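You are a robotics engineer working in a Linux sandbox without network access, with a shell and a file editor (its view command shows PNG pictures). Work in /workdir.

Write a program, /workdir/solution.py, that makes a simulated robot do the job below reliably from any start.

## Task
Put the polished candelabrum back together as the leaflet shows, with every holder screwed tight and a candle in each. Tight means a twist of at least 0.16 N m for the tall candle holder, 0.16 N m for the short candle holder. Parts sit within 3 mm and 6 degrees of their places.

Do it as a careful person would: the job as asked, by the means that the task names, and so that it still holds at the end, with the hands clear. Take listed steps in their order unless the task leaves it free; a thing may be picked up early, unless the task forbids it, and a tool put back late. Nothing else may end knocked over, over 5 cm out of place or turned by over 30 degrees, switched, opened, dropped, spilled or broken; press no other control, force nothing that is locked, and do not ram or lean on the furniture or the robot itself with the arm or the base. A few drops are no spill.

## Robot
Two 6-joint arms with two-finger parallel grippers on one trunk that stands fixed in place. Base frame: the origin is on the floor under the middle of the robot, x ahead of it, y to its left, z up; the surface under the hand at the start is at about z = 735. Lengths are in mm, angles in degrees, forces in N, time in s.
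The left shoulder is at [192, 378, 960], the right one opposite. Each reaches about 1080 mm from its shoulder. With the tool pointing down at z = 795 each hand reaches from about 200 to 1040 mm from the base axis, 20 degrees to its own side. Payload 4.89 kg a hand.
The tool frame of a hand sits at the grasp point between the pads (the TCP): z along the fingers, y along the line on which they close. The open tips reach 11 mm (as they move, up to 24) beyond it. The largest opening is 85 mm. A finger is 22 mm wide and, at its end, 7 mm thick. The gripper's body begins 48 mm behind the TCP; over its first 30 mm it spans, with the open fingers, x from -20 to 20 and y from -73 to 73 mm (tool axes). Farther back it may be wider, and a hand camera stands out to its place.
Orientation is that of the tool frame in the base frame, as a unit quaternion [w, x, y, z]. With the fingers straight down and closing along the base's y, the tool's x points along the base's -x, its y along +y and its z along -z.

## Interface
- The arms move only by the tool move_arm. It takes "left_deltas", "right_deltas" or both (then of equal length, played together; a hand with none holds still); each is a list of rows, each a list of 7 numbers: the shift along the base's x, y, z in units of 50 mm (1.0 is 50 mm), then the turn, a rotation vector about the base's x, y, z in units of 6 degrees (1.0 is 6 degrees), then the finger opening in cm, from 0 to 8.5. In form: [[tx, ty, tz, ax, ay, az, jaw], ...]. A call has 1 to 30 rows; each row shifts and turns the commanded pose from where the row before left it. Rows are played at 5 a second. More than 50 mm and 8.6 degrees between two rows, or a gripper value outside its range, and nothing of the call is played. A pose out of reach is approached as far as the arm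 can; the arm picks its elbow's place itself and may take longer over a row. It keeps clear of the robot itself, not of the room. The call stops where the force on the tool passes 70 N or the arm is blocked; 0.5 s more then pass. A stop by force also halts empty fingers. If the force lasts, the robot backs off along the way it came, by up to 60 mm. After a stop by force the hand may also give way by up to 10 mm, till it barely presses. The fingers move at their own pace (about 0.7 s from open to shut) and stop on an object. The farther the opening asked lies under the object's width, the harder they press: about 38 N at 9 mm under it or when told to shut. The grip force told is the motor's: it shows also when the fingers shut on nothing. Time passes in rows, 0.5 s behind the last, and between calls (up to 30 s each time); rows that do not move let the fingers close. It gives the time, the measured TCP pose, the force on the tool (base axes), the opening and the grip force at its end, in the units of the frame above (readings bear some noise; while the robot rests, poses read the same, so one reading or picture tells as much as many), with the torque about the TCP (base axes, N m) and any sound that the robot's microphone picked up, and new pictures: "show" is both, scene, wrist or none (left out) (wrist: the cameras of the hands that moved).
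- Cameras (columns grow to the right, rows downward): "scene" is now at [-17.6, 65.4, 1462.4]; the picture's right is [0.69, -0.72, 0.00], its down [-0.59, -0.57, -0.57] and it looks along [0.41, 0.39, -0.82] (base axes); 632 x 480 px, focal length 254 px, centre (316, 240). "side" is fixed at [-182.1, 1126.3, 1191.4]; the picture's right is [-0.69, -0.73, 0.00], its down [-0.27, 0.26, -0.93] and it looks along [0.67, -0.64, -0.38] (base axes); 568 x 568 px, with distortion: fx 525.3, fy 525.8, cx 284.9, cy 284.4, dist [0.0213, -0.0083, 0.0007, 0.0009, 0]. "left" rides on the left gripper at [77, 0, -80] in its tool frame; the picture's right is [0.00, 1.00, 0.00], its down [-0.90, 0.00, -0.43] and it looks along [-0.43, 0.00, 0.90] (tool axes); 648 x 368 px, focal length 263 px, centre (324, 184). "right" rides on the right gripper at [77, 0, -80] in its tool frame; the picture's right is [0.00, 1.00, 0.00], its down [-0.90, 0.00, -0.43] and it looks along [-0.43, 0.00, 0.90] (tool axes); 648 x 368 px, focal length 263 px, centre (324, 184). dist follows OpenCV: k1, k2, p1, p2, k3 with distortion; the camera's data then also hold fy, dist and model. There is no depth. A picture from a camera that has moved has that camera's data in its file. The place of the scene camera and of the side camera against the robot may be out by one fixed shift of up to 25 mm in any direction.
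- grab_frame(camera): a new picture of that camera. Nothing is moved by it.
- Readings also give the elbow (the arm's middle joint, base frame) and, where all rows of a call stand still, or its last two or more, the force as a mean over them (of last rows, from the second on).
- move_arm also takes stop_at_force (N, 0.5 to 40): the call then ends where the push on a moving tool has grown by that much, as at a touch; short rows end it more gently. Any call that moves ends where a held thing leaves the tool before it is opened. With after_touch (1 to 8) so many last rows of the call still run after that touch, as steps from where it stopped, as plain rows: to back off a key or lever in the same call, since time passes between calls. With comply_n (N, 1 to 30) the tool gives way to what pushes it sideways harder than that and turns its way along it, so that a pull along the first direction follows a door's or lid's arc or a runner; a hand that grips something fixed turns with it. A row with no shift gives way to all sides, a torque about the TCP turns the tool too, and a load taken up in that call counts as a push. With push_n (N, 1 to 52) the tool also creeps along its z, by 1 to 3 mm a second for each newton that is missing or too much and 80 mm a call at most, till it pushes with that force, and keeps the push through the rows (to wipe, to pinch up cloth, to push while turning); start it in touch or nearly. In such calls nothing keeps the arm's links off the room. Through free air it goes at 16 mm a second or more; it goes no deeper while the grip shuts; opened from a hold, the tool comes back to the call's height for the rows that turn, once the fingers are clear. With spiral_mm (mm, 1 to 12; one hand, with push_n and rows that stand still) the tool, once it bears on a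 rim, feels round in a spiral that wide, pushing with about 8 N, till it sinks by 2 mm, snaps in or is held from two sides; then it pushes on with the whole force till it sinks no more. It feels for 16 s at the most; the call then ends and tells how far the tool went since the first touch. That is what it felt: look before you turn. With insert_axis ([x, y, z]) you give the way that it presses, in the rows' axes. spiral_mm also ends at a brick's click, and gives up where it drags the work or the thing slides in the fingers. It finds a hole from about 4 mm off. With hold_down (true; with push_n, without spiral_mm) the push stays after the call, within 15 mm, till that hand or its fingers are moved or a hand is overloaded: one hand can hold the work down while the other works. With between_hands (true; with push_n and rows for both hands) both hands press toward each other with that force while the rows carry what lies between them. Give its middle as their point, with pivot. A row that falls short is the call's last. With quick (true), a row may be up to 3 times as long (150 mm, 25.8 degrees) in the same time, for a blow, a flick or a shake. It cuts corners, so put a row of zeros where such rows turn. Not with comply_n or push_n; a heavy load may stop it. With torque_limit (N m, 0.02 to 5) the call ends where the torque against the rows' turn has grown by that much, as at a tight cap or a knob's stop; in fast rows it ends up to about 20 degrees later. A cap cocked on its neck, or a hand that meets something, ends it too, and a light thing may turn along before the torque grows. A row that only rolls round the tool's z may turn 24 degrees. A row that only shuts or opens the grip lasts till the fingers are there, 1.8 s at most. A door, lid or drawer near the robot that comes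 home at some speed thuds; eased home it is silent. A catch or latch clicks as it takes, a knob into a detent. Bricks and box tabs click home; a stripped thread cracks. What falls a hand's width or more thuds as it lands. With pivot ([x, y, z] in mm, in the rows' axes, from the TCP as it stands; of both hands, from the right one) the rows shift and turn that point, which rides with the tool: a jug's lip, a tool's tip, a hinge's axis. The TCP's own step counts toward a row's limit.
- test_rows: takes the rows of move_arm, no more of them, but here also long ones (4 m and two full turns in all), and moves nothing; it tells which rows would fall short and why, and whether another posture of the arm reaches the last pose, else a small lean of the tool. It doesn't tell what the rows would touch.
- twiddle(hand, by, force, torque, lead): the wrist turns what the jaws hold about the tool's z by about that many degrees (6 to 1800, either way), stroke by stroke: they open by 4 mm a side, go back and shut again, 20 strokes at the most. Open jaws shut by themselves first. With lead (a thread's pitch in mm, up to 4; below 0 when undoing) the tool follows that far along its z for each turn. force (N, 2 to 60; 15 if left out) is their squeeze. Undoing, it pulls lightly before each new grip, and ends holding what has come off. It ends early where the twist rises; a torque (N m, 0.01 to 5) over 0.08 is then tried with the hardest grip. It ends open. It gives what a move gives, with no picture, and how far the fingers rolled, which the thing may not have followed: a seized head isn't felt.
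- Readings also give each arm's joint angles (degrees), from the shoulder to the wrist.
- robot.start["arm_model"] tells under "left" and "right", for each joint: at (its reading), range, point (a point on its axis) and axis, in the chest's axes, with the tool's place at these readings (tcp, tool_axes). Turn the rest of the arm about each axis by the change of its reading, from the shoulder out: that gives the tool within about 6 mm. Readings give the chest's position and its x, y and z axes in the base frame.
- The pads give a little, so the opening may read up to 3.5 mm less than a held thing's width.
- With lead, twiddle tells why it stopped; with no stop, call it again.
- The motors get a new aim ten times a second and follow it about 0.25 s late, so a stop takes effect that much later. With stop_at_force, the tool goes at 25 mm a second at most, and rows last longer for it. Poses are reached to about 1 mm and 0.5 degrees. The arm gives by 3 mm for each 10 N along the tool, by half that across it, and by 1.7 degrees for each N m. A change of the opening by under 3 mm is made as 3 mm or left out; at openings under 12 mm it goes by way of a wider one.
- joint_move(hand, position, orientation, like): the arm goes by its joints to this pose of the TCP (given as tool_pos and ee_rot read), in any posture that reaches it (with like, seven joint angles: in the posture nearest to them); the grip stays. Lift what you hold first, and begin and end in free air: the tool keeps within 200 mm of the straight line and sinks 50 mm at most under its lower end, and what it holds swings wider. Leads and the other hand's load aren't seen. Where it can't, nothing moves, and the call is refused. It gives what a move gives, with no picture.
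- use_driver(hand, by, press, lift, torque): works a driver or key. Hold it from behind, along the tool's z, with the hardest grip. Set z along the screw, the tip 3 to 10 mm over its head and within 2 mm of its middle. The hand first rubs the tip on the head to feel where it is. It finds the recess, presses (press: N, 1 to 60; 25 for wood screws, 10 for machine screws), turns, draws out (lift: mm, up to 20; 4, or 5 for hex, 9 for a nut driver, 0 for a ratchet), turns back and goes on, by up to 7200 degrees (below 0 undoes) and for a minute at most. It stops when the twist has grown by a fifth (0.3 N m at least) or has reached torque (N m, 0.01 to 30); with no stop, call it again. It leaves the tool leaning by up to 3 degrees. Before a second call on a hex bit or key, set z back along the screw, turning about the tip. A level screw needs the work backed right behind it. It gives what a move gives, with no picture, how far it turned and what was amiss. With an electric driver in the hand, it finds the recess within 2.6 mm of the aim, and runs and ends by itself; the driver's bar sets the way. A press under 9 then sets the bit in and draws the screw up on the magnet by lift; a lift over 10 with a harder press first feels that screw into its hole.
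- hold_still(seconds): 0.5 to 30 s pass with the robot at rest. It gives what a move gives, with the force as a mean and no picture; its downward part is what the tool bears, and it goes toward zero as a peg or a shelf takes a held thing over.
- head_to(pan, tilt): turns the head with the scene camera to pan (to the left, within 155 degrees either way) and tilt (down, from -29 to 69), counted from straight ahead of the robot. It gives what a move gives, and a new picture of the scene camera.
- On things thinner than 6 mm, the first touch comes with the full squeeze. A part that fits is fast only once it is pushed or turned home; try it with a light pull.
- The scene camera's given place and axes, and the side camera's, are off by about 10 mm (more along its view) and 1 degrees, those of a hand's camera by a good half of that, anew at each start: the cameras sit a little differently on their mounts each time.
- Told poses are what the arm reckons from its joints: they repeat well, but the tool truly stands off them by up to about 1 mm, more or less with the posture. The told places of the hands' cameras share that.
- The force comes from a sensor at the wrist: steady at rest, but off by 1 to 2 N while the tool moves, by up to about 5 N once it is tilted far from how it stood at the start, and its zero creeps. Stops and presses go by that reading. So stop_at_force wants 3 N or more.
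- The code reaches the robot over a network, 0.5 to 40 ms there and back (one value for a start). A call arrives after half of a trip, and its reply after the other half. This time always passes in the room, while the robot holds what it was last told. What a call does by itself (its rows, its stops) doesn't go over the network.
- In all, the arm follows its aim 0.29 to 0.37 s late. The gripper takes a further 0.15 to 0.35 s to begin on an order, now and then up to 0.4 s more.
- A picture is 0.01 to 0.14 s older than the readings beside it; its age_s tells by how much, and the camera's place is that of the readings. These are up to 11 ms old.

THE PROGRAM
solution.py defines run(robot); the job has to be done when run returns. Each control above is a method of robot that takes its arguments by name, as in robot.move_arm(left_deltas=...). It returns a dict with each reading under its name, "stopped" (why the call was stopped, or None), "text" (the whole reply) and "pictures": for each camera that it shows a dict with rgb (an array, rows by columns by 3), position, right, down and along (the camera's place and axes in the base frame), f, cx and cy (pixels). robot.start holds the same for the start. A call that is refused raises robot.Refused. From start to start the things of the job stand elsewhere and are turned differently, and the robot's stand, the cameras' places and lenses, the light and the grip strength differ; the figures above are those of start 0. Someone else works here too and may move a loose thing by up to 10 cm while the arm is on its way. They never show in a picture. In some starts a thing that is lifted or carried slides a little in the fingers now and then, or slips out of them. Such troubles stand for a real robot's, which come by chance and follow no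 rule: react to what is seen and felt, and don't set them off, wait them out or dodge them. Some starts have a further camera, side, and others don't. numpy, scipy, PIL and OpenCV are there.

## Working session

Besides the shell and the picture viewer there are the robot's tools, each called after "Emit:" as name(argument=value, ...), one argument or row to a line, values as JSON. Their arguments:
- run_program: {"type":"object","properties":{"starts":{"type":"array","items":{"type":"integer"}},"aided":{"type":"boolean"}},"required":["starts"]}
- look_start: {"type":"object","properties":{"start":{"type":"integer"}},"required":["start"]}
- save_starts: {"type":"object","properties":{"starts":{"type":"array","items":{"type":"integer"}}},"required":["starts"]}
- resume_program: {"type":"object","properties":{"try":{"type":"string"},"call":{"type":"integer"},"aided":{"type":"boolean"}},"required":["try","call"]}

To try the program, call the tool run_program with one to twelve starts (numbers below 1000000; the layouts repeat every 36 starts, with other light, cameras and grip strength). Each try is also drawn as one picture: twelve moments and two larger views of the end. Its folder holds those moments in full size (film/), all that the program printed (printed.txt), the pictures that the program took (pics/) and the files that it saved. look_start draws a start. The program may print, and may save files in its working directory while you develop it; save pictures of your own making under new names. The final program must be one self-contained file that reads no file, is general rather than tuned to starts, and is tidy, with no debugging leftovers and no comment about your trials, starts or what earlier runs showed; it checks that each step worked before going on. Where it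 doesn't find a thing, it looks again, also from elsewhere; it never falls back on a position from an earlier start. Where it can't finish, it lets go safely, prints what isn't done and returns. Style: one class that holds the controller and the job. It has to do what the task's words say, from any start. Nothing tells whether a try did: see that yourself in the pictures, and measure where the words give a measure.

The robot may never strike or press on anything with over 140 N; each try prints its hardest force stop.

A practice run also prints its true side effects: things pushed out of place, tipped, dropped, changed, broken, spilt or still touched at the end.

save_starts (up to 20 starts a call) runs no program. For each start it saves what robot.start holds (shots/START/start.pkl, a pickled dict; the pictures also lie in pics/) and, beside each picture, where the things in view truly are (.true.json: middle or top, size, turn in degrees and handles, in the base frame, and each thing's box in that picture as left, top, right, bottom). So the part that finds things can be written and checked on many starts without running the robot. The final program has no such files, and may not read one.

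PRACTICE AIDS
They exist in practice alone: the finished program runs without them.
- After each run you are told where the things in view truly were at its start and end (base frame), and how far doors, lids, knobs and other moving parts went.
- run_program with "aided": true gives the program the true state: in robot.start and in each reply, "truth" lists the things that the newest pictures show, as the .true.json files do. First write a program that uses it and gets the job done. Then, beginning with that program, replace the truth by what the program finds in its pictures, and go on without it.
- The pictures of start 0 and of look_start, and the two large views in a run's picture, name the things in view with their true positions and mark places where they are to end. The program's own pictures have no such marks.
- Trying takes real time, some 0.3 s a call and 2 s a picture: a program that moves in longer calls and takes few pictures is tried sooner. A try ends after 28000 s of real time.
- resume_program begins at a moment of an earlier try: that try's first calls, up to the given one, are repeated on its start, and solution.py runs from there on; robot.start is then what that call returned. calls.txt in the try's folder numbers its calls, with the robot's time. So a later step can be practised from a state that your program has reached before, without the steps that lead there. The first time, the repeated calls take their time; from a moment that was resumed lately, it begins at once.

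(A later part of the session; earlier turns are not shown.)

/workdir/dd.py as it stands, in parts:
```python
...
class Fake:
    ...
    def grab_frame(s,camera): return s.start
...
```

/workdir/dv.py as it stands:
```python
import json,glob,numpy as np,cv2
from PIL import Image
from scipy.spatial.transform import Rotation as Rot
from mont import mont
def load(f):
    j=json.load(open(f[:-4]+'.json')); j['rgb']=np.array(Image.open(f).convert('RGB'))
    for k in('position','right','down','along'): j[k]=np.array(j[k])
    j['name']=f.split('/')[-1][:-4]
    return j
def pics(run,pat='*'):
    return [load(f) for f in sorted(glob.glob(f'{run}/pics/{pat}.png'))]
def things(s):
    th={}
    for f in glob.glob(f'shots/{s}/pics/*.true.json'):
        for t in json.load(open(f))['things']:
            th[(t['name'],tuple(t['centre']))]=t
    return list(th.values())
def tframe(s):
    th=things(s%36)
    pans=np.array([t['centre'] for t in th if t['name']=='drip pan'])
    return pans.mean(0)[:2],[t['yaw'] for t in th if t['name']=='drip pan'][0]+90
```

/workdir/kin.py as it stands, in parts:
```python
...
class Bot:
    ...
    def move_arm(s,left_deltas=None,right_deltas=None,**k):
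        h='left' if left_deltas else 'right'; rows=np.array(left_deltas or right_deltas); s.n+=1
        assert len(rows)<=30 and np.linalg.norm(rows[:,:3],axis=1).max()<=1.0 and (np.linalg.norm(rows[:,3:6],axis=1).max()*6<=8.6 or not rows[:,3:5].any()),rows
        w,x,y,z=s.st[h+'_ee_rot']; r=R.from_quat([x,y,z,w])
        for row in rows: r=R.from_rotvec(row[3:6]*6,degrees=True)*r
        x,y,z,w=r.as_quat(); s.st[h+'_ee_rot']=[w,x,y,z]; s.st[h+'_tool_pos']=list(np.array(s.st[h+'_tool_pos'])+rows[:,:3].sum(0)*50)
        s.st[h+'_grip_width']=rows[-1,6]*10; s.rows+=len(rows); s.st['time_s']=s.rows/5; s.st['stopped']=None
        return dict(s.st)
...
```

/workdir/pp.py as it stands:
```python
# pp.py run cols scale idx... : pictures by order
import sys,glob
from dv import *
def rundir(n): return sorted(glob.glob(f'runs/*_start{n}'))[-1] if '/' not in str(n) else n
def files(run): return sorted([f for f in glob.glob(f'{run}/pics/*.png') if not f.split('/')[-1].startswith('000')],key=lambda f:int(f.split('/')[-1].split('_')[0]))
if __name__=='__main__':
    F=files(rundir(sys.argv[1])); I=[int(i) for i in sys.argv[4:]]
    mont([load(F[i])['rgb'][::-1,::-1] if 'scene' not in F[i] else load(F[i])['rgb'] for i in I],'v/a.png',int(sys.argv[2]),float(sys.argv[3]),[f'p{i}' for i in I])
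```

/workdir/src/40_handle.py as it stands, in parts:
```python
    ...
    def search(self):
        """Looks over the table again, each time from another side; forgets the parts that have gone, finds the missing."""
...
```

```bash
cd /workdir && sed -n '7,$p' runs/029_start388/log.txt | sed 's/base \[.*candle \[[^|]*|//' | grep -v "still\|exact" | cut -c1-230
```

```text
[92 #45 p20] stock missing []  pan [-114 -186  758] t0 2240 | pan [ -30 -186  758] t0 2134 | pan [-114 -271  758] t0 2103 | pan [ -30 -271  758] t0 2087 | branch [ 81 268 767] t0 1839 | column [-134  112  772] t0 898 | collar [-17
[92 #45 p20] ===== column None
[123 #50 p22] inspect column [-133.  112.  772.] t 0 y 45 d [ 0.4 -0.7  0. ] g 582 809 m 0.74 err [0.1 0.2 0. ] t0
[135 #54 p24] locate left [0.  0.7 0. ] 0.2 0.78
[145 #60 p25] pick column left [300. -30.] bite 12.0 open 58.0 cost 24 w 41.3 43.4 [ 0.6 -0.2  0.5]
[153 #65 p26] hover left [300. -30.] foot [-20.3  -0.   46.8] snap [ 0.6 -0.5  0. ] 0.57 err [-0.4  0.3  0. ] t0
[160 #66 p26]   touch True left [-0.1 -0.2 -0.2] [1.7, -1.1, 0.5] 41.3
[163 #68 p26] placed column [-24.   0. 802.] t 0 y 90 d [0. 0. 0.] g 0 0 m 0.0 no truth
[163 #69 p27]   sits column 0.52
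[163 #69 p27] ===== collar None
[171 #73 p29] inspect collar [-176.    9.  746.] t 0 y 45 d [-0.6  3.1 -3.1] g 427 563 m 0.79 err [-2.   1.6 -2. ] t15
[182 #77 p31] locate left [0. 0. 0.] -0.2 0.78
[192 #83 p32] pick collar left [315.   0.] bite 8.5 open 52.3 cost 9 w 34.3 37.0 [ 0.1  0.1 -0.2]
[199 #88 p33] hover left [315.   0.] foot [ 0.  -0.  24.6] snap [-3.5 -0.7  0. ] 0.29 err [-1.4  1.6 -3. ] t15
[202 #89 p33]   touch True left [51.   0.5 -0.6] [0.4, -0.4, -0.3] 33.2
[209 #90 p33]   spiral [-2.  -1.5  1.2]  it sank and bears again, or is held from two 
[210 #91 p33]   touch True left [-2.1 -0.1  0. ] [0.6, -0.3, 0.8] 33.2
[213 #93 p33] placed collar [-24.   0. 841.] t 0 y 90 d [0. 0. 0.] g 0 0 m 0.0 no truth
[220 #97 p35]   sits2 collar 0.41
[220 #98 p36]   sits collar 0.47
[220 #98 p36] ===== branch None
[238 #103 p38] inspect tall holder [  22. -109.  757.] t 82 y 151 d [0.3 0.3 0. ] g 668 668 m 0.71 err [-0.9  0.8 -0.4] t81
[260 #111 p39] pick tall holder left [286.   0.] bite 12.0 open 48.5 cost 3 w 30.1 37.8 [-0.4  0.   0.2]
STOPPED #113 stopped in row 5 (left hand): the held thing left the tool; the commanded pose is now the measured one
[263 #113 p39] TROUBLE the tall holder slipped out or got caught
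    persist>fit>make_room>shift>pick
[263 #113 p39] ===== branch None
[266 #115 p39] search 1 ['tall holder']
[302 #132 p46] stock missing []  pan [-114 -186  758] t0 2240 | pan [ -30 -186  758] t0 2134 | pan [-114 -271  758] t0 2103 | pan [ -30 -271  758] t0 2087 | branch [ 81 268 767] t0 1839 | short  [-136  304  758] t87 663 | short  [
[321 #137 p48] inspect tall holder [ -38. -101.  757.] t 82 y -179 d [0.3 0.  0. ] g 804 804 m 0.8 err [-0.1  1.  -0.4] t81
[333 #143 p49] pick tall holder right [316.  30.] bite 8.5 open 48.5 cost 34 w 30.1 37.1 [-0.1 -0.2  0.3]
[345 #148 p49] set down tall holder 0 [   1. -359.  769.] [ 60. -52.] dz -1.7
[366 #155 p51] inspect branch [ 81. 269. 767.] t 0 y 122 d [0.3 0.7 0. ] g 2871 2871 m 0.67 err [-0.2 -0.2  0.8] t0 yaw 0.2
[377 #159 p53] locate left [ 0.2 -0.1  0. ] 0.2 0.75
[387 #165 p54] pick branch left [302.  15.] bite 12.0 open 46.0 cost 14 w 28.0 42.7 [ 0.   0.4 -0.5]
[395 #169 p55] hover left [360.  15.] foot [10.7 -0.  53. ] snap [-0.9 -0.6 -0. ] 0.21 err [0.2 0.1 0.3] t0 yaw 0.1
[399 #170 p55]   touch True left [-0.3  0.1  0. ] [-0.8, -0.8, -2.7] 28.0
[402 #172 p55] placed branch [-24.   0. 859.] t 0 y 90 d [0. 0. 0.] g 0 0 m 0.0 no truth
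[407 #176 p57]   sits2 branch 0.37
[407 #177 p58]   sits branch 0.46
[407 #177 p58] ===== tall holder None
[421 #182 p60] inspect tall holder [   0. -360.  769.] t 0 y 45 d [-1.4 -0.3  0. ] g 946 1150 m 0.83 err [-0.3  1.   0. ] t0
[437 #186 p62] locate right [-0.9  0.8  0. ] 0.0 0.6
[447 #192 p63] pick tall holder right [345.   0.] bite 12.0 open 48.5 cost 1 w 30.4 39.8 [0.7 0.5 0.2]
[455 #196 p64] hover right [345.   0.] foot [ 0.5 -0.  52.9] snap [-0.   0.4 -0. ] 0.24 err [-0.4  0.1 -0.3] t1
[457 #197 p64]   touch True left [ 3.5 -0.4 -0.7] [-2.0, -1.1, 0.3] 30.4
[461 #199 p64]   pull 3.2 0.0
[526 #200 p64]   twiddle None 920.0 dz -1.4 44.8
[575 #201 p64]   twiddle the twist at the wrist rose to the torque asked for 435.0 dz -0.8 45.1
[577 #203 p64]   twist 0.01 0.39 [ 0.2  0.   0.  -0.9 -0. ]
[581 #205 p64] placed tall holder [-25.   0. 901.] t 0 y 90 d [0. 0. 0.] g 0 0 m 0.0 err [ -1.    0.5 -35. ] t1
[581 #206 p65]   sits tall holder 0.62
[581 #206 p65] ===== pan 0
[590 #210 p67] inspect pan [ -30. -185.  758.] t 0 y 45 d [-0.2  1.   0. ] g 1865 2210 m 0.89 err [-0.9  1.4  0. ] t0
[610 #215 p69] locate left [-0.1 -1.5  0. ] 0.0 0.57
[622 #221 p70] pick pan left [30.  0.] bite 12.0 open 67.7 cost 1 w 47.9 41.9 [ 0.1 -0.8  0.5]
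[632 #225 p71] hover left [30.  0.] foot [-0.3  0.  18.6] snap [-1.8 -0.3 -0. ] 0.49 err [-0.2  0.2 -0.3] t1
[635 #226 p71]   touch True left [-0.4  0.2  0.2] [-0.2, -1.0, 0.6] 47.9
[638 #228 p71] placed pan [-24.  92. 876.] t 0 y 45 d [0. 0. 0.] g 0 0 m 0.0 err [ -0.4  -0.2 -37. ] t1
[638 #229 p72]   sits pan 0.78
[638 #229 p72] ===== pan 1
[652 #234 p74] inspect pan [-115. -185.  758.] t 0 y 45 d [-0.2  0.7  0. ] g 1795 2119 m 0.88 err [-0.9  1.2  0. ] t0
[666 #238 p76] locate right [ 0.3 -0.2  0. ] 0.0 0.56
[675 #244 p77] pick pan right [0. 0.] bite 12.0 open 67.7 cost 0 w 47.9 42.5 [0.6 0.1 0.5]
[682 #248 p78] hover right [0. 0.] foot [ 0.6 -0.  18.6] snap [ 0.3  2.1 -0. ] 0.42 err [-1.3 -0.2 -0.9] t2
[684 #249 p78]   touch True left [-0.5  0.7 -0.1] [-0.8, 0.7, 1.0] 47.9
[687 #251 p78] placed pan [-116.   -1.  876.] t 0 y 45 d [0. 0. 0.] g 0 0 m 0.0 err [ -1.6  -0.5 -38. ] t2
[687 #252 p79]   sits pan 0.71
[687 #252 p79] ===== pan 2
[695 #256 p81] inspect pan [ -30. -271.  758.] t 0 y 45 d [-0.2  0.1  0. ] g 1823 2150 m 0.87 err [-1.2  0.8  0. ] t0
[707 #260 p83] locate right [0.9 1.2 0. ] 0.0 0.43
[715 #266 p84] pick pan right [0. 0.] bite 12.0 open 67.7 cost 0 w 47.9 34.7 [-0.1 -0.2  0.3]
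[722 #270 p85] hover right [0. 0.] foot [-0.1  0.  18.4] snap [-0.   1.5  0. ] 0.37 err [-0.6 -0.3 -0.4] t1
[724 #271 p85]   touch True left [-0.7  0.2  0.4] [-0.9, 0.8, 0.5] 47.9
[728 #273 p85] placed pan [-24. -92. 876.] t 0 y 45 d [0. 0. 0.] g 0 0 m 0.0 err [ -0.5  -0.9 -37. ] t1
[728 #274 p86]   sits pan 0.7
[728 #274 p86] ===== pan 3
[735 #278 p88] inspect pan [-115. -271.  758.] t 0 y 45 d [-0.7  0.7  0. ] g 1841 2163 m 0.88 err [-1.5  0.9  0. ] t0
[748 #282 p90] locate right [-1.6  1.   0. ] 0.0 0.54
[758 #288 p91] pick pan right [0. 0.] bite 12.0 open 67.7 cost 0 w 47.9 42.4 [-0.6 -0.1 -0.5]
[766 #292 p92] hover right [0. 0.] foot [-0.6  0.  17.6] snap [-0.5  1.6 -0. ] 0.41 err [-0.4 -0.5 -0. ] t1
[768 #293 p92]   touch True left [-0.5  0.   0. ] [-0.2, 0.1, 1.0] 47.9
[772 #295 p92] placed pan [ 67.   0. 876.] t 0 y 45 d [0. 0. 0.] g 0 0 m 0.0 err [  0.4  -0.7 -37. ] t1
[772 #296 p93]   sits pan 0.75
[772 #296 p93] ===== short holder 0
[787 #301 p95] inspect short holder [-152.  197.  758.] t 91 y -165 d [ 0.3 -0.2 -0.1] g 732 731 m 0.8 err [ 0.5  0.  -0.4] t91
[799 #307 p96] pick short holder left [330.  38.] bite 8.5 open 48.5 cost 39 w 29.7 36.4 [ 0.3  0.2 -0.1]
[814 #313 p96] set down short holder 0 [-14. 211. 762.] [ 90. -53.] dz -1.0
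[824 #319 p98] inspect short holder [-13. 211. 762.] t 0 y 45 d [ 1.2 -0.4  0. ] g 753 950 m 0.77 err [ 0.7 -0.5  0. ] t0
[835 #323 p100] locate left [ 0.7 -1.   0. ] 0.0 0.61
[844 #329 p101] pick short holder left [315.   0.] bite 8.5 open 48.5 cost 8 w 30.4 36.7 [-0.1  0.2 -0.2]
[851 #333 p102] hover left [315.   0.] foot [-0.2 -0.  42. ] snap [ 0.5 -0.7  0. ] 0.22 err [ 0.4 -0.9 -0.4] t0
[853 #334 p102]   touch True left [7.8 0.2 0.4] [0.2, -1.2, -1.4] 30.4
[859 #335 p102]   spiral [ 3.6  0.8 -0.8]  it sank and bears again, or is held from two 
[863 #337 p102]   pull 3.4 0.0
[927 #338 p102]   twiddle None 930.0 dz -1.9 45.1
[976 #339 p102]   twiddle the twist at the wrist rose to the torque asked for 416.0 dz -0.9 45.1
[978 #341 p102]   twist -0.03 0.22 [ 0.2 -0.1 -0.1 -1.2  0. ]
[981 #343 p102] placed short holder [-24.  93. 893.] t 0 y 45 d [0. 0. 0.] g 0 0 m 0.0 err [ -0.1  -1.2 -34. ] t0
[981 #344 p103]   sits short holder 0.43
[981 #344 p103] ===== short holder 1
[989 #348 p105] inspect short holder [-124.  247.  758.] t 87 y 126 d [-0.7 -0.9  0. ] g 671 667 m 0.77 err [-0.9  0.4 -0.1] t87
[1000 #354 p106] pick short holder left [261.  30.] bite 8.5 open 48.5 cost 61 w 29.7 35.3 [0.2 0.4 0.4]
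[1017 #361 p106] set down short holder 0 [-14. 211. 762.] [120. -57.] dz -2.2
[1028 #367 p108] inspect short holder [-11. 210. 762.] t 0 y 45 d [ 1.8 -3.   0. ] g 725 854 m 0.75 err [ 0.2 -0.1  0. ] t0
[1039 #371 p110] locate left [ 3.5 -0.4  0. ] 0.0 0.56
[1049 #377 p111] pick short holder left [315.   0.] bite 8.5 open 48.5 cost 8 w 30.4 36.3 [-0.2 -0.2  0.3]
[1056 #381 p112] hover left [315.   0.] foot [-0.1  0.  42.5] snap [ 0.4 -0.6 -0. ] 0.26 err [-0.6 -0.1  0. ] t0
[1058 #382 p112]   touch True left [ 7.1 -0.4 -0.1] [0.5, -0.7, -1.0] 30.4
[1072 #383 p112]   spiral [  3.2 -12.    2.3] None
[1076 #385 p112]   pull 2.9 0.0
[1140 #386 p112]   twiddle None 930.0 dz -1.6 44.8
[1189 #387 p112]   twiddle the twist at the wrist rose to the torque asked for 415.0 dz -0.1 45.1
[1192 #389 p112]   twist -0.03 0.22 [ 0.   0.   0.  -1.7  0. ]
[1195 #391 p112] placed short holder [-115.    2.  893.] t 0 y 45 d [0. 0. 0.] g 0 0 m 0.0 err [ -0.1   0.3 -34. ] t0
[1195 #392 p113]   sits short holder -0.0
[1200 #396 p115]   sits2 short holder 0.11
[1200 #396 p115] TROUBLE the short holder does not sit on its place
    persist>fit
[1200 #396 p115] ===== short holder 1
[1200 #396 p115] search 2 ['short holder']
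[1232 #412 p122]   near candle [ 100. -281.  793.] 0.21
[1232 #412 p122]   near candle [ 100. -221.  793.] 0.3
[1232 #412 p122] stock missing []  short  [-136  304  758] t87 663 | short  [261 108 750] t87 390 | short  [-88  25 758] t87 378
[1244 #416 p124] inspect short holder [-136.  305.  758.] t 87 y 12 d [0.5 0.  0. ] g 703 698 m 0.82 err [-0.2  0.5 -0.1] t87
[1255 #422 p125] pick short holder left [327.   0.] bite 12.0 open 48.5 cost 0 w 30.1 34.6 [-0.5 -0.2 -0.2]
[1273 #429 p125] set down short holder 87 [ -14. -359.  758.] [300.   0.] dz -2.4
[1293 #437 p127] inspect short holder [ -15. -360.  758.] t 87 y -16 d [-1.4 -0.2  0. ] g 650 645 m 0.74 err [-0.9 -0.4  0.9] t87
[1308 #443 p128] pick short holder right [479.  30.] bite 8.5 open 48.5 cost 44 w 29.7 36.9 [ 0.5 -0.3  0.3]
[1319 #448 p128] set down short holder 0 [ -14. -359.  762.] [ 90. -57.] dz -2.3
[1329 #454 p130] inspect short holder [ -15. -359.  762.] t 0 y 45 d [-0.3  0.3  0. ] g 808 979 m 0.83 err [-0.8  1.1  0. ] t0
[1346 #459 p132] locate left [-7.4  7.2  0. ] 0.0 0.2
[1379 #475 p139] find base [-8. 11.  0.]
[1387 #479 p141] locate left [0.7 0.8 0. ] 0.0 0.43
[1397 #485 p142] pick short holder left [0. 0.] bite 8.5 open 48.5 cost 9 w 29.7 37.9 [ 0.1 -0.   0.2]
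[1405 #489 p143] hover left [0. 0.] foot [ 0.1  0.  42.4] snap [-0.2  0.3 -0. ] 0.24 err [-1.3  0.8  0. ] t1
[1406 #490 p143]   touch True left [32.7 -1.3 -1.7] [-1.3, -4.1, -3.2] 29.7
[1407 #491 p143] TROUBLE the short holder did not go onto its place
    persist>fit
[1407 #491 p143] ===== short holder 1
[1414 #494 p143] set down short holder 0 [-14. 226. 762.] [0. 0.] dz -0.9
[1424 #500 p145] inspect short holder [-16. 224. 762.] t 0 y 45 d [-3.1  0.   0. ] g 747 939 m 0.76 err [-0.  -0.5  0. ] t0
[1434 #504 p147] locate left [-3.7 -6.4  0. ] 0.0 0.11
[1466 #520 p154] find base [-10.  21.   0.]
[1475 #524 p156] locate left [ 3.4 -0.   0. ] 0.0 0.44
[1485 #530 p157] pick short holder left [300.   0.] bite 8.5 open 48.5 cost 8 w 29.7 34.5 [0.2 0.7 0.1]
[1492 #534 p158] hover left [300.   0.] foot [-0.5 -0.  42.3] snap [-0.5 -1.  -0. ] 0.19 err [ 0.4  0.1 -2.5] t1
[1493 #535 p158]   touch True left [33.4  1.2  0.2] [2.0, -0.3, -1.3] 29.0
[1494 #536 p158] TROUBLE the short holder did not go onto its place
    persist>fit
[1494 #536 p158] ===== short holder 1
[1502 #539 p158] set down short holder 0 [-14. 226. 762.] [300.   0.] dz -6.4
[1513 #545 p160] inspect short holder [-15. 225. 762.] t 0 y 45 d [-0.5  0.   0. ] g 746 950 m 0.77 err [ 0.6 -0.5  0. ] t0
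[1524 #549 p162] locate left [-1.9 -5.5  0. ] 0.0 0.07
[1558 #565 p169] find base [-27.   6.   0.]
[1566 #569 p171] locate left [-0.5  0.2  0. ] 0.0 0.45
[1576 #575 p172] pick short holder left [315.   0.] bite 8.5 open 48.5 cost 8 w 30.4 37.8 [ 0.2  0.6 -0.2]
[1584 #579 p173] hover left [315.   0.] foot [-0.3 -0.  42. ] snap [ 5.3 -0.1  0. ] 0.29 err [-6.8  6.4 -2.4] t33
[1585 #580 p173]   touch True left [33.2  0.7 -0.3] [0.5, -0.9, -1.1] 30.4
[1586 #581 p173] TROUBLE the short holder did not go onto its place
    persist>fit
[1586 #581 p173] ===== short holder 1
[1593 #584 p173] set down short holder 0 [-14. 211. 762.] [300.   0.] dz -3.5
[1605 #590 p175] inspect short holder [-21. 214. 758.] t 87 y 164 d [-2.2  7.3 -4.1] g 575 571 m 0.66 err [ 0.3  0.1 -0.1] t87
[1616 #596 p176] pick short holder left [299.  45.] bite 8.5 open 48.5 cost 44 w 30.1 37.6 [-0.3 -0.  -0. ]
[1628 #601 p176] set down short holder 0 [-14. 211. 762.] [ 60. -42.] dz -1.5
[1638 #607 p178] inspect short holder [-14. 212. 762.] t 0 y 45 d [0.7 0.6 0. ] g 879 1076 m 0.89 err [0.2 0.5 0. ] t0
[1650 #611 p180] locate left [-6.4 -1.4  0. ] 0.0 0.45
[1660 #617 p181] pick short holder left [300.   0.] bite 8.5 open 48.5 cost 8 w 30.1 37.8 [ 0.1  0.4 -0.5]
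[1667 #621 p182] hover left [300.   0.] foot [-0.3 -0.  41.7] snap [ 1.1 -0.2 -0. ] 0.26 err [-0.   0.2  0. ] t1
[1668 #622 p182]   touch True left [33.4  0.8  0.9] [4.9, 0.5, -1.1] 30.1
[1669 #623 p182] TROUBLE the short holder did not go onto its place
    persist>fit
[1669 #623 p182] ===== short holder 1
[1677 #626 p182] set down short holder 0 [-14. 196. 762.] [300.   0.] dz -1.9
[1688 #632 p184] inspect short holder [-14. 196. 762.] t 0 y 45 d [0. 0. 0.] g 861 1051 m 0.87 err [0.9 0.3 0. ] t0
[1701 #636 p186] locate left [-2.9 -6.   0. ] 0.0 0.08
[1735 #652 p193] find base [-21.   8.   0.]
[1743 #656 p195] locate left [-1.  -0.7  0. ] 0.0 0.48
[1753 #662 p196] pick short holder left [300.   0.] bite 8.5 open 48.5 cost 8 w 30.1 34.0 [ 0.3  0.3 -0.3]
[1761 #666 p197] hover left [300.   0.] foot [-0.1 -0.  41.9] snap [ 0.6 -0.9  0. ] 0.23 err [-0.2 -0.   0.6] t0
[1762 #667 p197]   touch True left [23.1  0.6 -0.2] [0.0, -1.8, 0.7] 30.1
[1764 #668 p197] TROUBLE the short holder did not go onto its place
    persist>fit
[1772 #671 p197] set down short holder 0 [-14. 181. 762.] [300.   0.] dz -1.3
```

```bash
cd /workdir && cat > sp.py <<'E'
import re,glob,sys,numpy as np,collections
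rows=[]
for f in sorted(sum([glob.glob(f'runs/{r}_*/log.txt') for r in sys.argv[1:]],[])):
    L=open(f).read().splitlines(); kind=None
    for i,l in enumerate(L):
        if '=====' in l: kind=l.split('===== ')[1].rsplit(' ',1)[0]
        if '  spiral' in l:
            t=[m for m in L[:i] if '  touch' in m][-1]; left=float(re.search(r'left \[\s*(\S+)',t).group(1))
            v=[float(x) for x in re.search(r'spiral \[([^\]]*)\]',l).group(1).split()]
            dt=float(l[1:].split()[0])-float(t[1:].split()[0])
            rows.append((kind,left,v[0],round(np.hypot(*v[1:]),1),dt,l.split(']')[-1][:30].strip(),f[5:-8]))
for k in sorted({r[0] for r in rows}):
    R=sorted(r for r in rows if r[0]==k); print(k,len(R))
    ok=[r for r in R if 'sank' in r[5] and r[3]<4.5]
    print('  sank: left',[r[1] for r in ok]); print('  lateral',np.percentile([r[3] for r in ok] or [0],[10,50,90,100]))
    for r in R:
        if r not in ok: print('   ',r[1:])
E
python3 sp.py 026 027 028 029; python3 pp.py 389 3 1.0 13 14 15 22 23 29
```

```text
branch 23
  sank: left [3.8, 4.1, 15.5, 15.8, 16.0, 16.1, 16.1, 16.2, 16.3, 16.3, 17.0, 17.0, 17.7, 17.8, 19.8, 20.9, 24.8, 29.5, 29.9, 30.0, 30.1]
  lateral [0.6 1.2 1.9 2.8]
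    (4.1, -0.4, np.float64(1.7), 18.0, 'None', '027_start8')
    (17.9, 1.6, np.float64(1.1), 18.0, 'None', '027_start33')
candle 20
  sank: left [5.8, 18.5, 19.3, 19.3, 19.9, 21.4, 21.7, 21.8]
  lateral [1.66 2.45 3.92 4.2 ]
    (3.6, 2.4, np.float64(3.5), 17.0, 'None', '028_start12')
    (4.5, 3.6, np.float64(5.0), 17.0, 'None', '028_start12')
    (5.6, 4.4, np.float64(2.8), 18.0, 'None', '028_start12')
    (11.9, -0.4, np.float64(5.5), 18.0, 'None', '029_start379')
    (17.5, -0.5, np.float64(1.8), 19.0, 'None', '028_start18')
    (17.6, -0.2, np.float64(2.3), 19.0, 'None', '029_start380')
    (17.6, -0.2, np.float64(9.2), 18.0, 'None', '029_start379')
    (17.8, -0.6, np.float64(11.1), 20.0, 'None', '029_start386')
    (17.8, -0.5, np.float64(8.2), 20.0, 'None', '029_start387')
    (18.2, -1.2, np.float64(2.1), 19.0, 'None', '028_start12')
    (18.5, -0.1, np.float64(0.7), 19.0, 'None', '027_start14')
    (18.9, -0.4, np.float64(1.3), 20.0, 'None', '026_start17')
collar 15
  sank: left [10.6, 28.2, 35.5, 35.7, 36.1, 36.3, 36.4, 36.7, 36.9, 37.4, 37.6, 40.4, 51.0]
  lateral [1.22 1.7  2.08 2.2 ]
    (37.8, -0.4, np.float64(2.1), 24.0, 'None', '027_start0')
    (38.4, -1.0, np.float64(4.7), 25.0, 'None', '028_start15')
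column 23
  sank: left [6.0, 8.2, 9.5, 12.6, 20.6, 26.0, 49.3, 66.3]
  lateral [1.04 1.65 1.92 2.2 ]
    (17.8, 0.1, np.float64(3.2), 19.0, 'None', '027_start4')
    (43.0, -0.4, np.float64(1.8), 24.0, 'None', '027_start12')
    (75.0, 12.1, np.float64(0.2), 13.0, 'None', '027_start6')
    (75.5, 15.5, np.float64(0.3), 13.0, 'None', '026_start6')
    (78.8, 19.8, np.float64(0.1), 13.0, 'None', '026_start17')
    (86.2, 7.1, np.float64(0.9), 13.0, 'None', '028_start18')
    (86.9, 7.0, np.float64(0.6), 13.0, 'None', '026_start7')
    (94.2, 52.6, np.float64(0.7), 12.0, 'None', '029_start387')
    (94.3, 36.1, np.float64(0.2), 13.0, 'None', '028_start13')
    (94.7, 15.0, np.float64(0.6), 13.0, 'None', '026_start1')
    (95.2, 18.2, np.float64(0.2), 13.0, 'None', '029_start385')
    (95.3, 18.4, np.float64(2.3), 8.0, 'None', '027_start4')
    (95.6, 15.4, np.float64(0.7), 13.0, 'None', '028_start6')
    (95.8, 36.1, np.float64(0.9), 13.0, 'None', '029_start392')
    (108.3, 28.7, np.float64(2.6), 13.0, 'None', '027_start14')
pan 19
  sank: left [8.5, 8.8, 9.5, 9.6, 9.7, 9.8, 10.1, 10.3, 10.3, 10.5, 10.5, 10.6, 10.7, 10.9, 10.9, 11.1]
  lateral [1.05 1.95 2.8  3.3 ]
    (10.2, -0.3, np.float64(3.0), 18.0, 'None', '028_start6')
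    (10.3, -0.2, np.float64(7.3), 18.0, 'None', '029_start384')
    (10.6, -0.4, np.float64(5.6), 18.0, 'None', '026_start7')
short holder 68
  sank: left [4.7, 5.5, 5.5, 5.6, 5.6, 5.7, 5.7, 5.8, 5.8, 5.8, 5.9, 6.0, 6.2, 6.3, 6.4, 6.4, 6.5, 6.5, 6.6, 6.6, 6.6, 6.7, 6.7, 6.7, 6.8, 6.9, 7.1, 7.1, 7.2, 7.3, 7.3, 7.3, 7.5, 7.6, 7.6, 7.7, 7.7, 7.7, 7.8, 7.8, 7.8, 8.1, 8.1, 8.2, 8.3, 8.3, 8.4, 8.5, 8.7, 8.8]
  lateral [0.6 1.6 3.  4.3]
    (5.7, 4.1, np.float64(4.8), 9.0, 'it sank and bears again, or', '029_start386')
    (5.9, 1.5, np.float64(2.1), 18.0, 'None', '027_start6')
    (6.2, 2.7, np.float64(3.8), 18.0, 'None', '026_start1')
    (6.2, 3.3, np.float64(4.9), 18.0, 'None', '027_start0')
    (6.3, 3.2, np.float64(3.8), 18.0, 'None', '026_start7')
    (6.4, 0.8, np.float64(1.8), 17.0, 'None', '029_start387')
    (6.4, 1.8, np.float64(1.6), 18.0, 'None', '026_start22')
    (6.6, 1.1, np.float64(3.1), 17.0, 'None', '029_start384')
    (6.6, 2.3, np.float64(5.6), 17.0, 'None', '026_start3')
    (6.7, 4.1, np.float64(7.2), 17.0, 'None', '029_start381')
    (6.7, 4.7, np.float64(6.8), 10.0, 'it sank and bears again, or', '028_start8')
    (6.9, 1.7, np.float64(3.9), 17.0, 'None', '029_start390')
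    (6.9, 2.6, np.float64(1.3), 17.0, 'None', '026_start1')
    (6.9, 2.8, np.float64(2.1), 18.0, 'None', '028_start15')
    (7.0, 2.4, np.float64(8.9), 18.0, 'None', '028_start18')
    (7.1, 3.0, np.float64(4.5), 18.0, 'None', '027_start14')
    (7.1, 3.2, np.float64(12.2), 14.0, 'None', '029_start388')
    (7.2, 2.2, np.float64(6.7), 17.0, 'None', '028_start6')
tall holder 11
  sank: left [6.5, 6.5, 7.3, 7.4, 8.0, 8.4]
  lateral [1.2  1.35 1.95 2.2 ]
    (5.9, 0.9, np.float64(2.9), 17.0, 'None', '028_start13')
    (6.2, 3.4, np.float64(3.2), 18.0, 'None', '029_start385')
    (6.6, 2.1, np.float64(1.6), 18.0, 'None', '027_start11')
    (6.8, 1.2, np.float64(2.1), 17.0, 'None', '027_start4')
    (7.4, -0.1, np.float64(2.0), 18.0, 'None', '027_start6')
```

View /workdir/v/a.png

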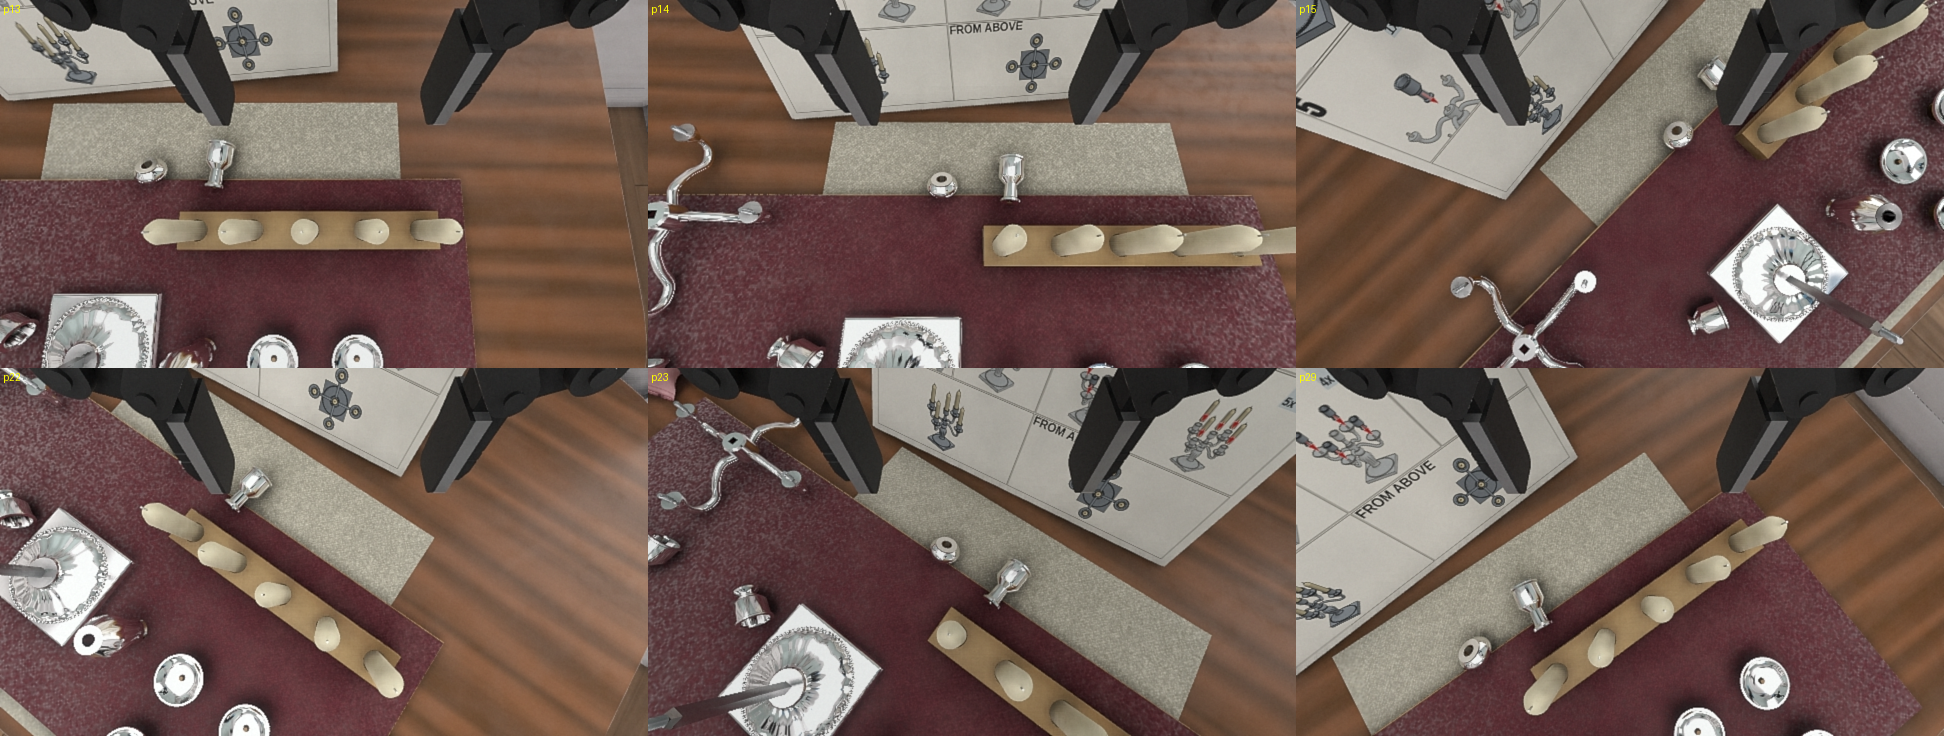

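```bash
cd /workdir && cp solution.py v/sol_029.py && cat > solution.py <<'E'
import numpy as np
def run(robot):
    s=robot.start; h='left'; p0=np.array(s[h+'_tool_pos']); jaw=(30.5-4.5-6)/10
    def rep(n,r): print(n,(np.array(r[h+'_tool_pos'])-p0).round(1),r[h+'_contact_force'],r[h+'_grip_width'],r['time_s'],'|',r['text'][:420].replace('\n',' / '))
    rep('start',dict(s,text=''))
    rep('spiral',robot.move_arm(left_deltas=[[0]*6+[jaw]]*3,push_n=6.0,spiral_mm=4.0,insert_axis=[0,0,-1]))
E
```

```text
(no output)
```

Emit:
resume_program(
  try="029_start388",
  call=382,
  aided=true,
)

```text
start 388: the program ran to its end; ended at 1075 s after 1 calls; force stops 0; side effects: socket is still touched; picture: runs/030_start388/film.png
truly, at the start (base frame, mm): fluted column middle [689.0, 172.0, 772.0], turned -158.0 degrees; round collar middle [588.0, 128.0, 748.0], turned -144.0 degrees; candelabrum branch middle [952.0, 132.0, 766.0], turned 77.0 degrees; drip pan middle [493.0, -52.0, 758.0], turned -135.0 degrees; drip pan middle [433.0, -112.0, 758.0], turned -135.0 degrees; drip pan middle [553.0, -112.0, 758.0], turned -135.0 degrees; drip pan middle [493.0, -172.0, 758.0], turned -135.0 degrees; ivory candle middle [705.0, -144.0, 793.0], turned -135.0 degrees; ivory candle middle [663.0, -186.0, 793.0], turned -135.0 degrees; ivory candle middle [620.0, -228.0, 793.0], turned -135.0 degrees; ivory candle middle [578.0, -271.0, 793.0], turned -135.0 degrees; ivory candle middle [535.0, -313.0, 793.0], turned -135.0 degrees; tall candle holder middle [644.0, -95.0, 757.0], turned -4.0 degrees; short candle holder middle [736.0, 246.0, 758.0], turned 63.0 degrees; short candle holder middle [792.0, 261.0, 758.0], turned 177.0 degrees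; short candle holder middle [824.0, 310.0, 758.0], turned -130.0 degrees
truly, at the end (base frame, mm): fluted column middle [684.0, 23.0, 802.0], turned -158.0 degrees; round collar middle [684.0, 23.0, 841.0], turned -152.0 degrees; candelabrum branch middle [684.0, 23.0, 858.0], turned 135.0 degrees; drip pan middle [619.0, 88.0, 876.0], turned -135.0 degrees; drip pan middle [749.0, -41.0, 877.0], turned -135.0 degrees; drip pan middle [749.0, 89.0, 876.0], turned -135.0 degrees; drip pan middle [619.0, -42.0, 876.0], turned -135.0 degrees; ivory candle middle [705.0, -144.0, 793.0], turned -135.0 degrees; ivory candle middle [663.0, -186.0, 793.0], turned -135.0 degrees; ivory candle middle [620.0, -228.0, 793.0], turned -135.0 degrees; ivory candle middle [578.0, -271.0, 793.0], turned -135.0 degrees; ivory candle middle [535.0, -313.0, 793.0], turned -135.0 degrees; tall candle holder middle [683.0, 23.0, 901.0], turned 5.0 degrees; short candle holder middle [748.0, 89.0, 893.0], turned 88.0 degrees; short candle holder middle [618.0, 88.0, 897.0], turned 105.0 degrees; short candle holder middle [824.0, 310.0, 758.0], turned -130.0 degrees
start [0. 0. 0.] [0.5, -0.7, -1.0] 30.4 1058.5 | 
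spiral [-6.9  6.8 -4.1] [4.8, -2.3, 6.5] 30.4 1074.5 | time_s: 1074.5 / left_tool_pos: [617.7, 87.8, 919.6] / left_ee_rot: [0.002, 0.379, 0.926, 0.001] / left_contact_force: [4.8, -2.3, 6.5] / left_mean force: [0.2, -0.8, 4.42] / left_moment: [0.01, 0.09, -0.04] / left_grip_width: 30.4 / left_grasp_force: 36.8 / left_joint angles: [18.9, 26.0, 0.0, 91.5, 117.8, 90.1, -25.6] / left_elbow: [234.0, 352.9, 1342.0] / right_tool_pos: [357.4, -687.1, 1129.8] / right_ee_rot: [0.0, 0.356, 0.935, 0.001
```

```bash
cd /workdir && cat > solution.py <<'E'
import numpy as np
def run(robot):
    s=robot.start; h='left'; p0=np.array(s[h+'_tool_pos']); jaw=(30.5-4.5-6)/10
    def rep(n,r): print(n,(np.array(r[h+'_tool_pos'])-p0).round(1),r[h+'_contact_force'],r[h+'_grip_width'],r['time_s'],'|',[l for l in r['text'].splitlines() if not l.startswith(('left_','right_','chest','head','time'))])
    def tr():
        t=robot.grab_frame(camera='left')['truth']; print([(x['name'][:8],np.round(x['centre'],1).tolist(),x['tilt'],x['yaw']) for x in t if x['centre'][2]>850 and 'pan' not in x['name']])
    print(p0); tr()
    rep('push',robot.move_arm(left_deltas=[[0]*6+[jaw]]*6,push_n=6.0,insert_axis=[0,0,-1])); tr()
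    rep('push',robot.move_arm(left_deltas=[[0]*6+[jaw]]*6,push_n=6.0,comply_n=2.0)); tr()
    rep('spiral',robot.move_arm(left_deltas=[[0]*6+[jaw]]*3,push_n=6.0,spiral_mm=4.0,insert_axis=[0,0,-1])); tr()
E
```

```text
(no output)
```

Emit:
resume_program(
  try="029_start388",
  call=382,
  aided=true,
)

```text
start 388: the program ran to its end; ended at 1067 s after 7 calls; force stops 0; side effects: socket is still touched; picture: runs/031_start388/film.png
truly, at the start (base frame, mm): fluted column middle [689.0, 172.0, 772.0], turned -158.0 degrees; round collar middle [588.0, 128.0, 748.0], turned -144.0 degrees; candelabrum branch middle [952.0, 132.0, 766.0], turned 77.0 degrees; drip pan middle [493.0, -52.0, 758.0], turned -135.0 degrees; drip pan middle [433.0, -112.0, 758.0], turned -135.0 degrees; drip pan middle [553.0, -112.0, 758.0], turned -135.0 degrees; drip pan middle [493.0, -172.0, 758.0], turned -135.0 degrees; ivory candle middle [705.0, -144.0, 793.0], turned -135.0 degrees; ivory candle middle [663.0, -186.0, 793.0], turned -135.0 degrees; ivory candle middle [620.0, -228.0, 793.0], turned -135.0 degrees; ivory candle middle [578.0, -271.0, 793.0], turned -135.0 degrees; ivory candle middle [535.0, -313.0, 793.0], turned -135.0 degrees; tall candle holder middle [644.0, -95.0, 757.0], turned -4.0 degrees; short candle holder middle [736.0, 246.0, 758.0], turned 63.0 degrees; short candle holder middle [792.0, 261.0, 758.0], turned 177.0 degrees; short candle holder middle [824.0, 310.0, 758.0], turned -130.0 degrees
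truly, at the end (base frame, mm): fluted column middle [688.0, 19.0, 802.0], turned -157.0 degrees; round collar middle [689.0, 18.0, 841.0], turned -152.0 degrees; candelabrum branch middle [688.0, 18.0, 858.0], turned 136.0 degrees; drip pan middle [623.0, 82.0, 876.0], turned -134.0 degrees; drip pan middle [755.0, -45.0, 876.0], turned -134.0 degrees; drip pan middle [753.0, 85.0, 876.0], turned -134.0 degrees; drip pan middle [626.0, -48.0, 876.0], turned -134.0 degrees; ivory candle middle [705.0, -144.0, 793.0], turned -135.0 degrees; ivory candle middle [663.0, -186.0, 793.0], turned -135.0 degrees; ivory candle middle [620.0, -228.0, 793.0], turned -135.0 degrees; ivory candle middle [578.0, -271.0, 793.0], turned -135.0 degrees; ivory candle middle [535.0, -313.0, 793.0], turned -135.0 degrees; tall candle holder middle [688.0, 18.0, 901.0], turned 6.0 degrees; short candle holder middle [752.0, 85.0, 893.0], turned 89.0 degrees; short candle holder middle [622.0, 82.0, 897.0], turned 105.0 degrees; short candle holder middle [824.0, 310.0, 758.0], turned -130.0 degrees
[624.6  81.  923.7]
[('candelab', [689.0, 16.0, 858.0], 0, 135.0), ('tall can', [688.0, 16.0, 901.0], 0, 5.0), ('short ca', [754.0, 81.0, 893.0], 0, 87.0), ('short ca', [624.0, 81.0, 900.0], 1, 105.0)]
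push [-1.1  0.4 -3.6] [-4.5, 0.1, 7.1] 30.4 1060.4 | ["left joints allow a turn about the tool's z of: [150.0, -200.0]"]
[('candelab', [689.0, 16.0, 858.0], 0, 135.0), ('tall can', [688.0, 16.0, 901.0], 0, 5.0), ('short ca', [754.0, 81.0, 893.0], 0, 87.0), ('short ca', [624.0, 81.0, 897.0], 0, 105.0)]
push [-1.2  0.4 -3.6] [-1.0, -0.7, 6.5] 30.4 1062.2 | ["left joints allow a turn about the tool's z of: [150.0, -200.0]"]
[('candelab', [689.0, 16.0, 858.0], 0, 135.0), ('tall can', [688.0, 16.0, 901.0], 0, 5.0), ('short ca', [754.0, 81.0, 893.0], 0, 87.0), ('short ca', [624.0, 81.0, 897.0], 0, 105.0)]
spiral [-2.6  0.7 -3.6] [0.6, -1.0, -0.1] 30.4 1066.8 | ["left joints allow a turn about the tool's z of: [150.0, -200.0]", 'the left tool went since the first touch: [-1.7, 0.4, 0.0]', 'stopped in row 3 (left hand): it sank and bears again, or is held from two sides; the commanded pose is now the measured one']
[('candelab', [688.0, 18.0, 858.0], 0, 136.0), ('tall can', [688.0, 18.0, 901.0], 0, 6.0), ('short ca', [752.0, 85.0, 893.0], 0, 89.0), ('short ca', [622.0, 82.0, 897.0], 0, 105.0)]
```

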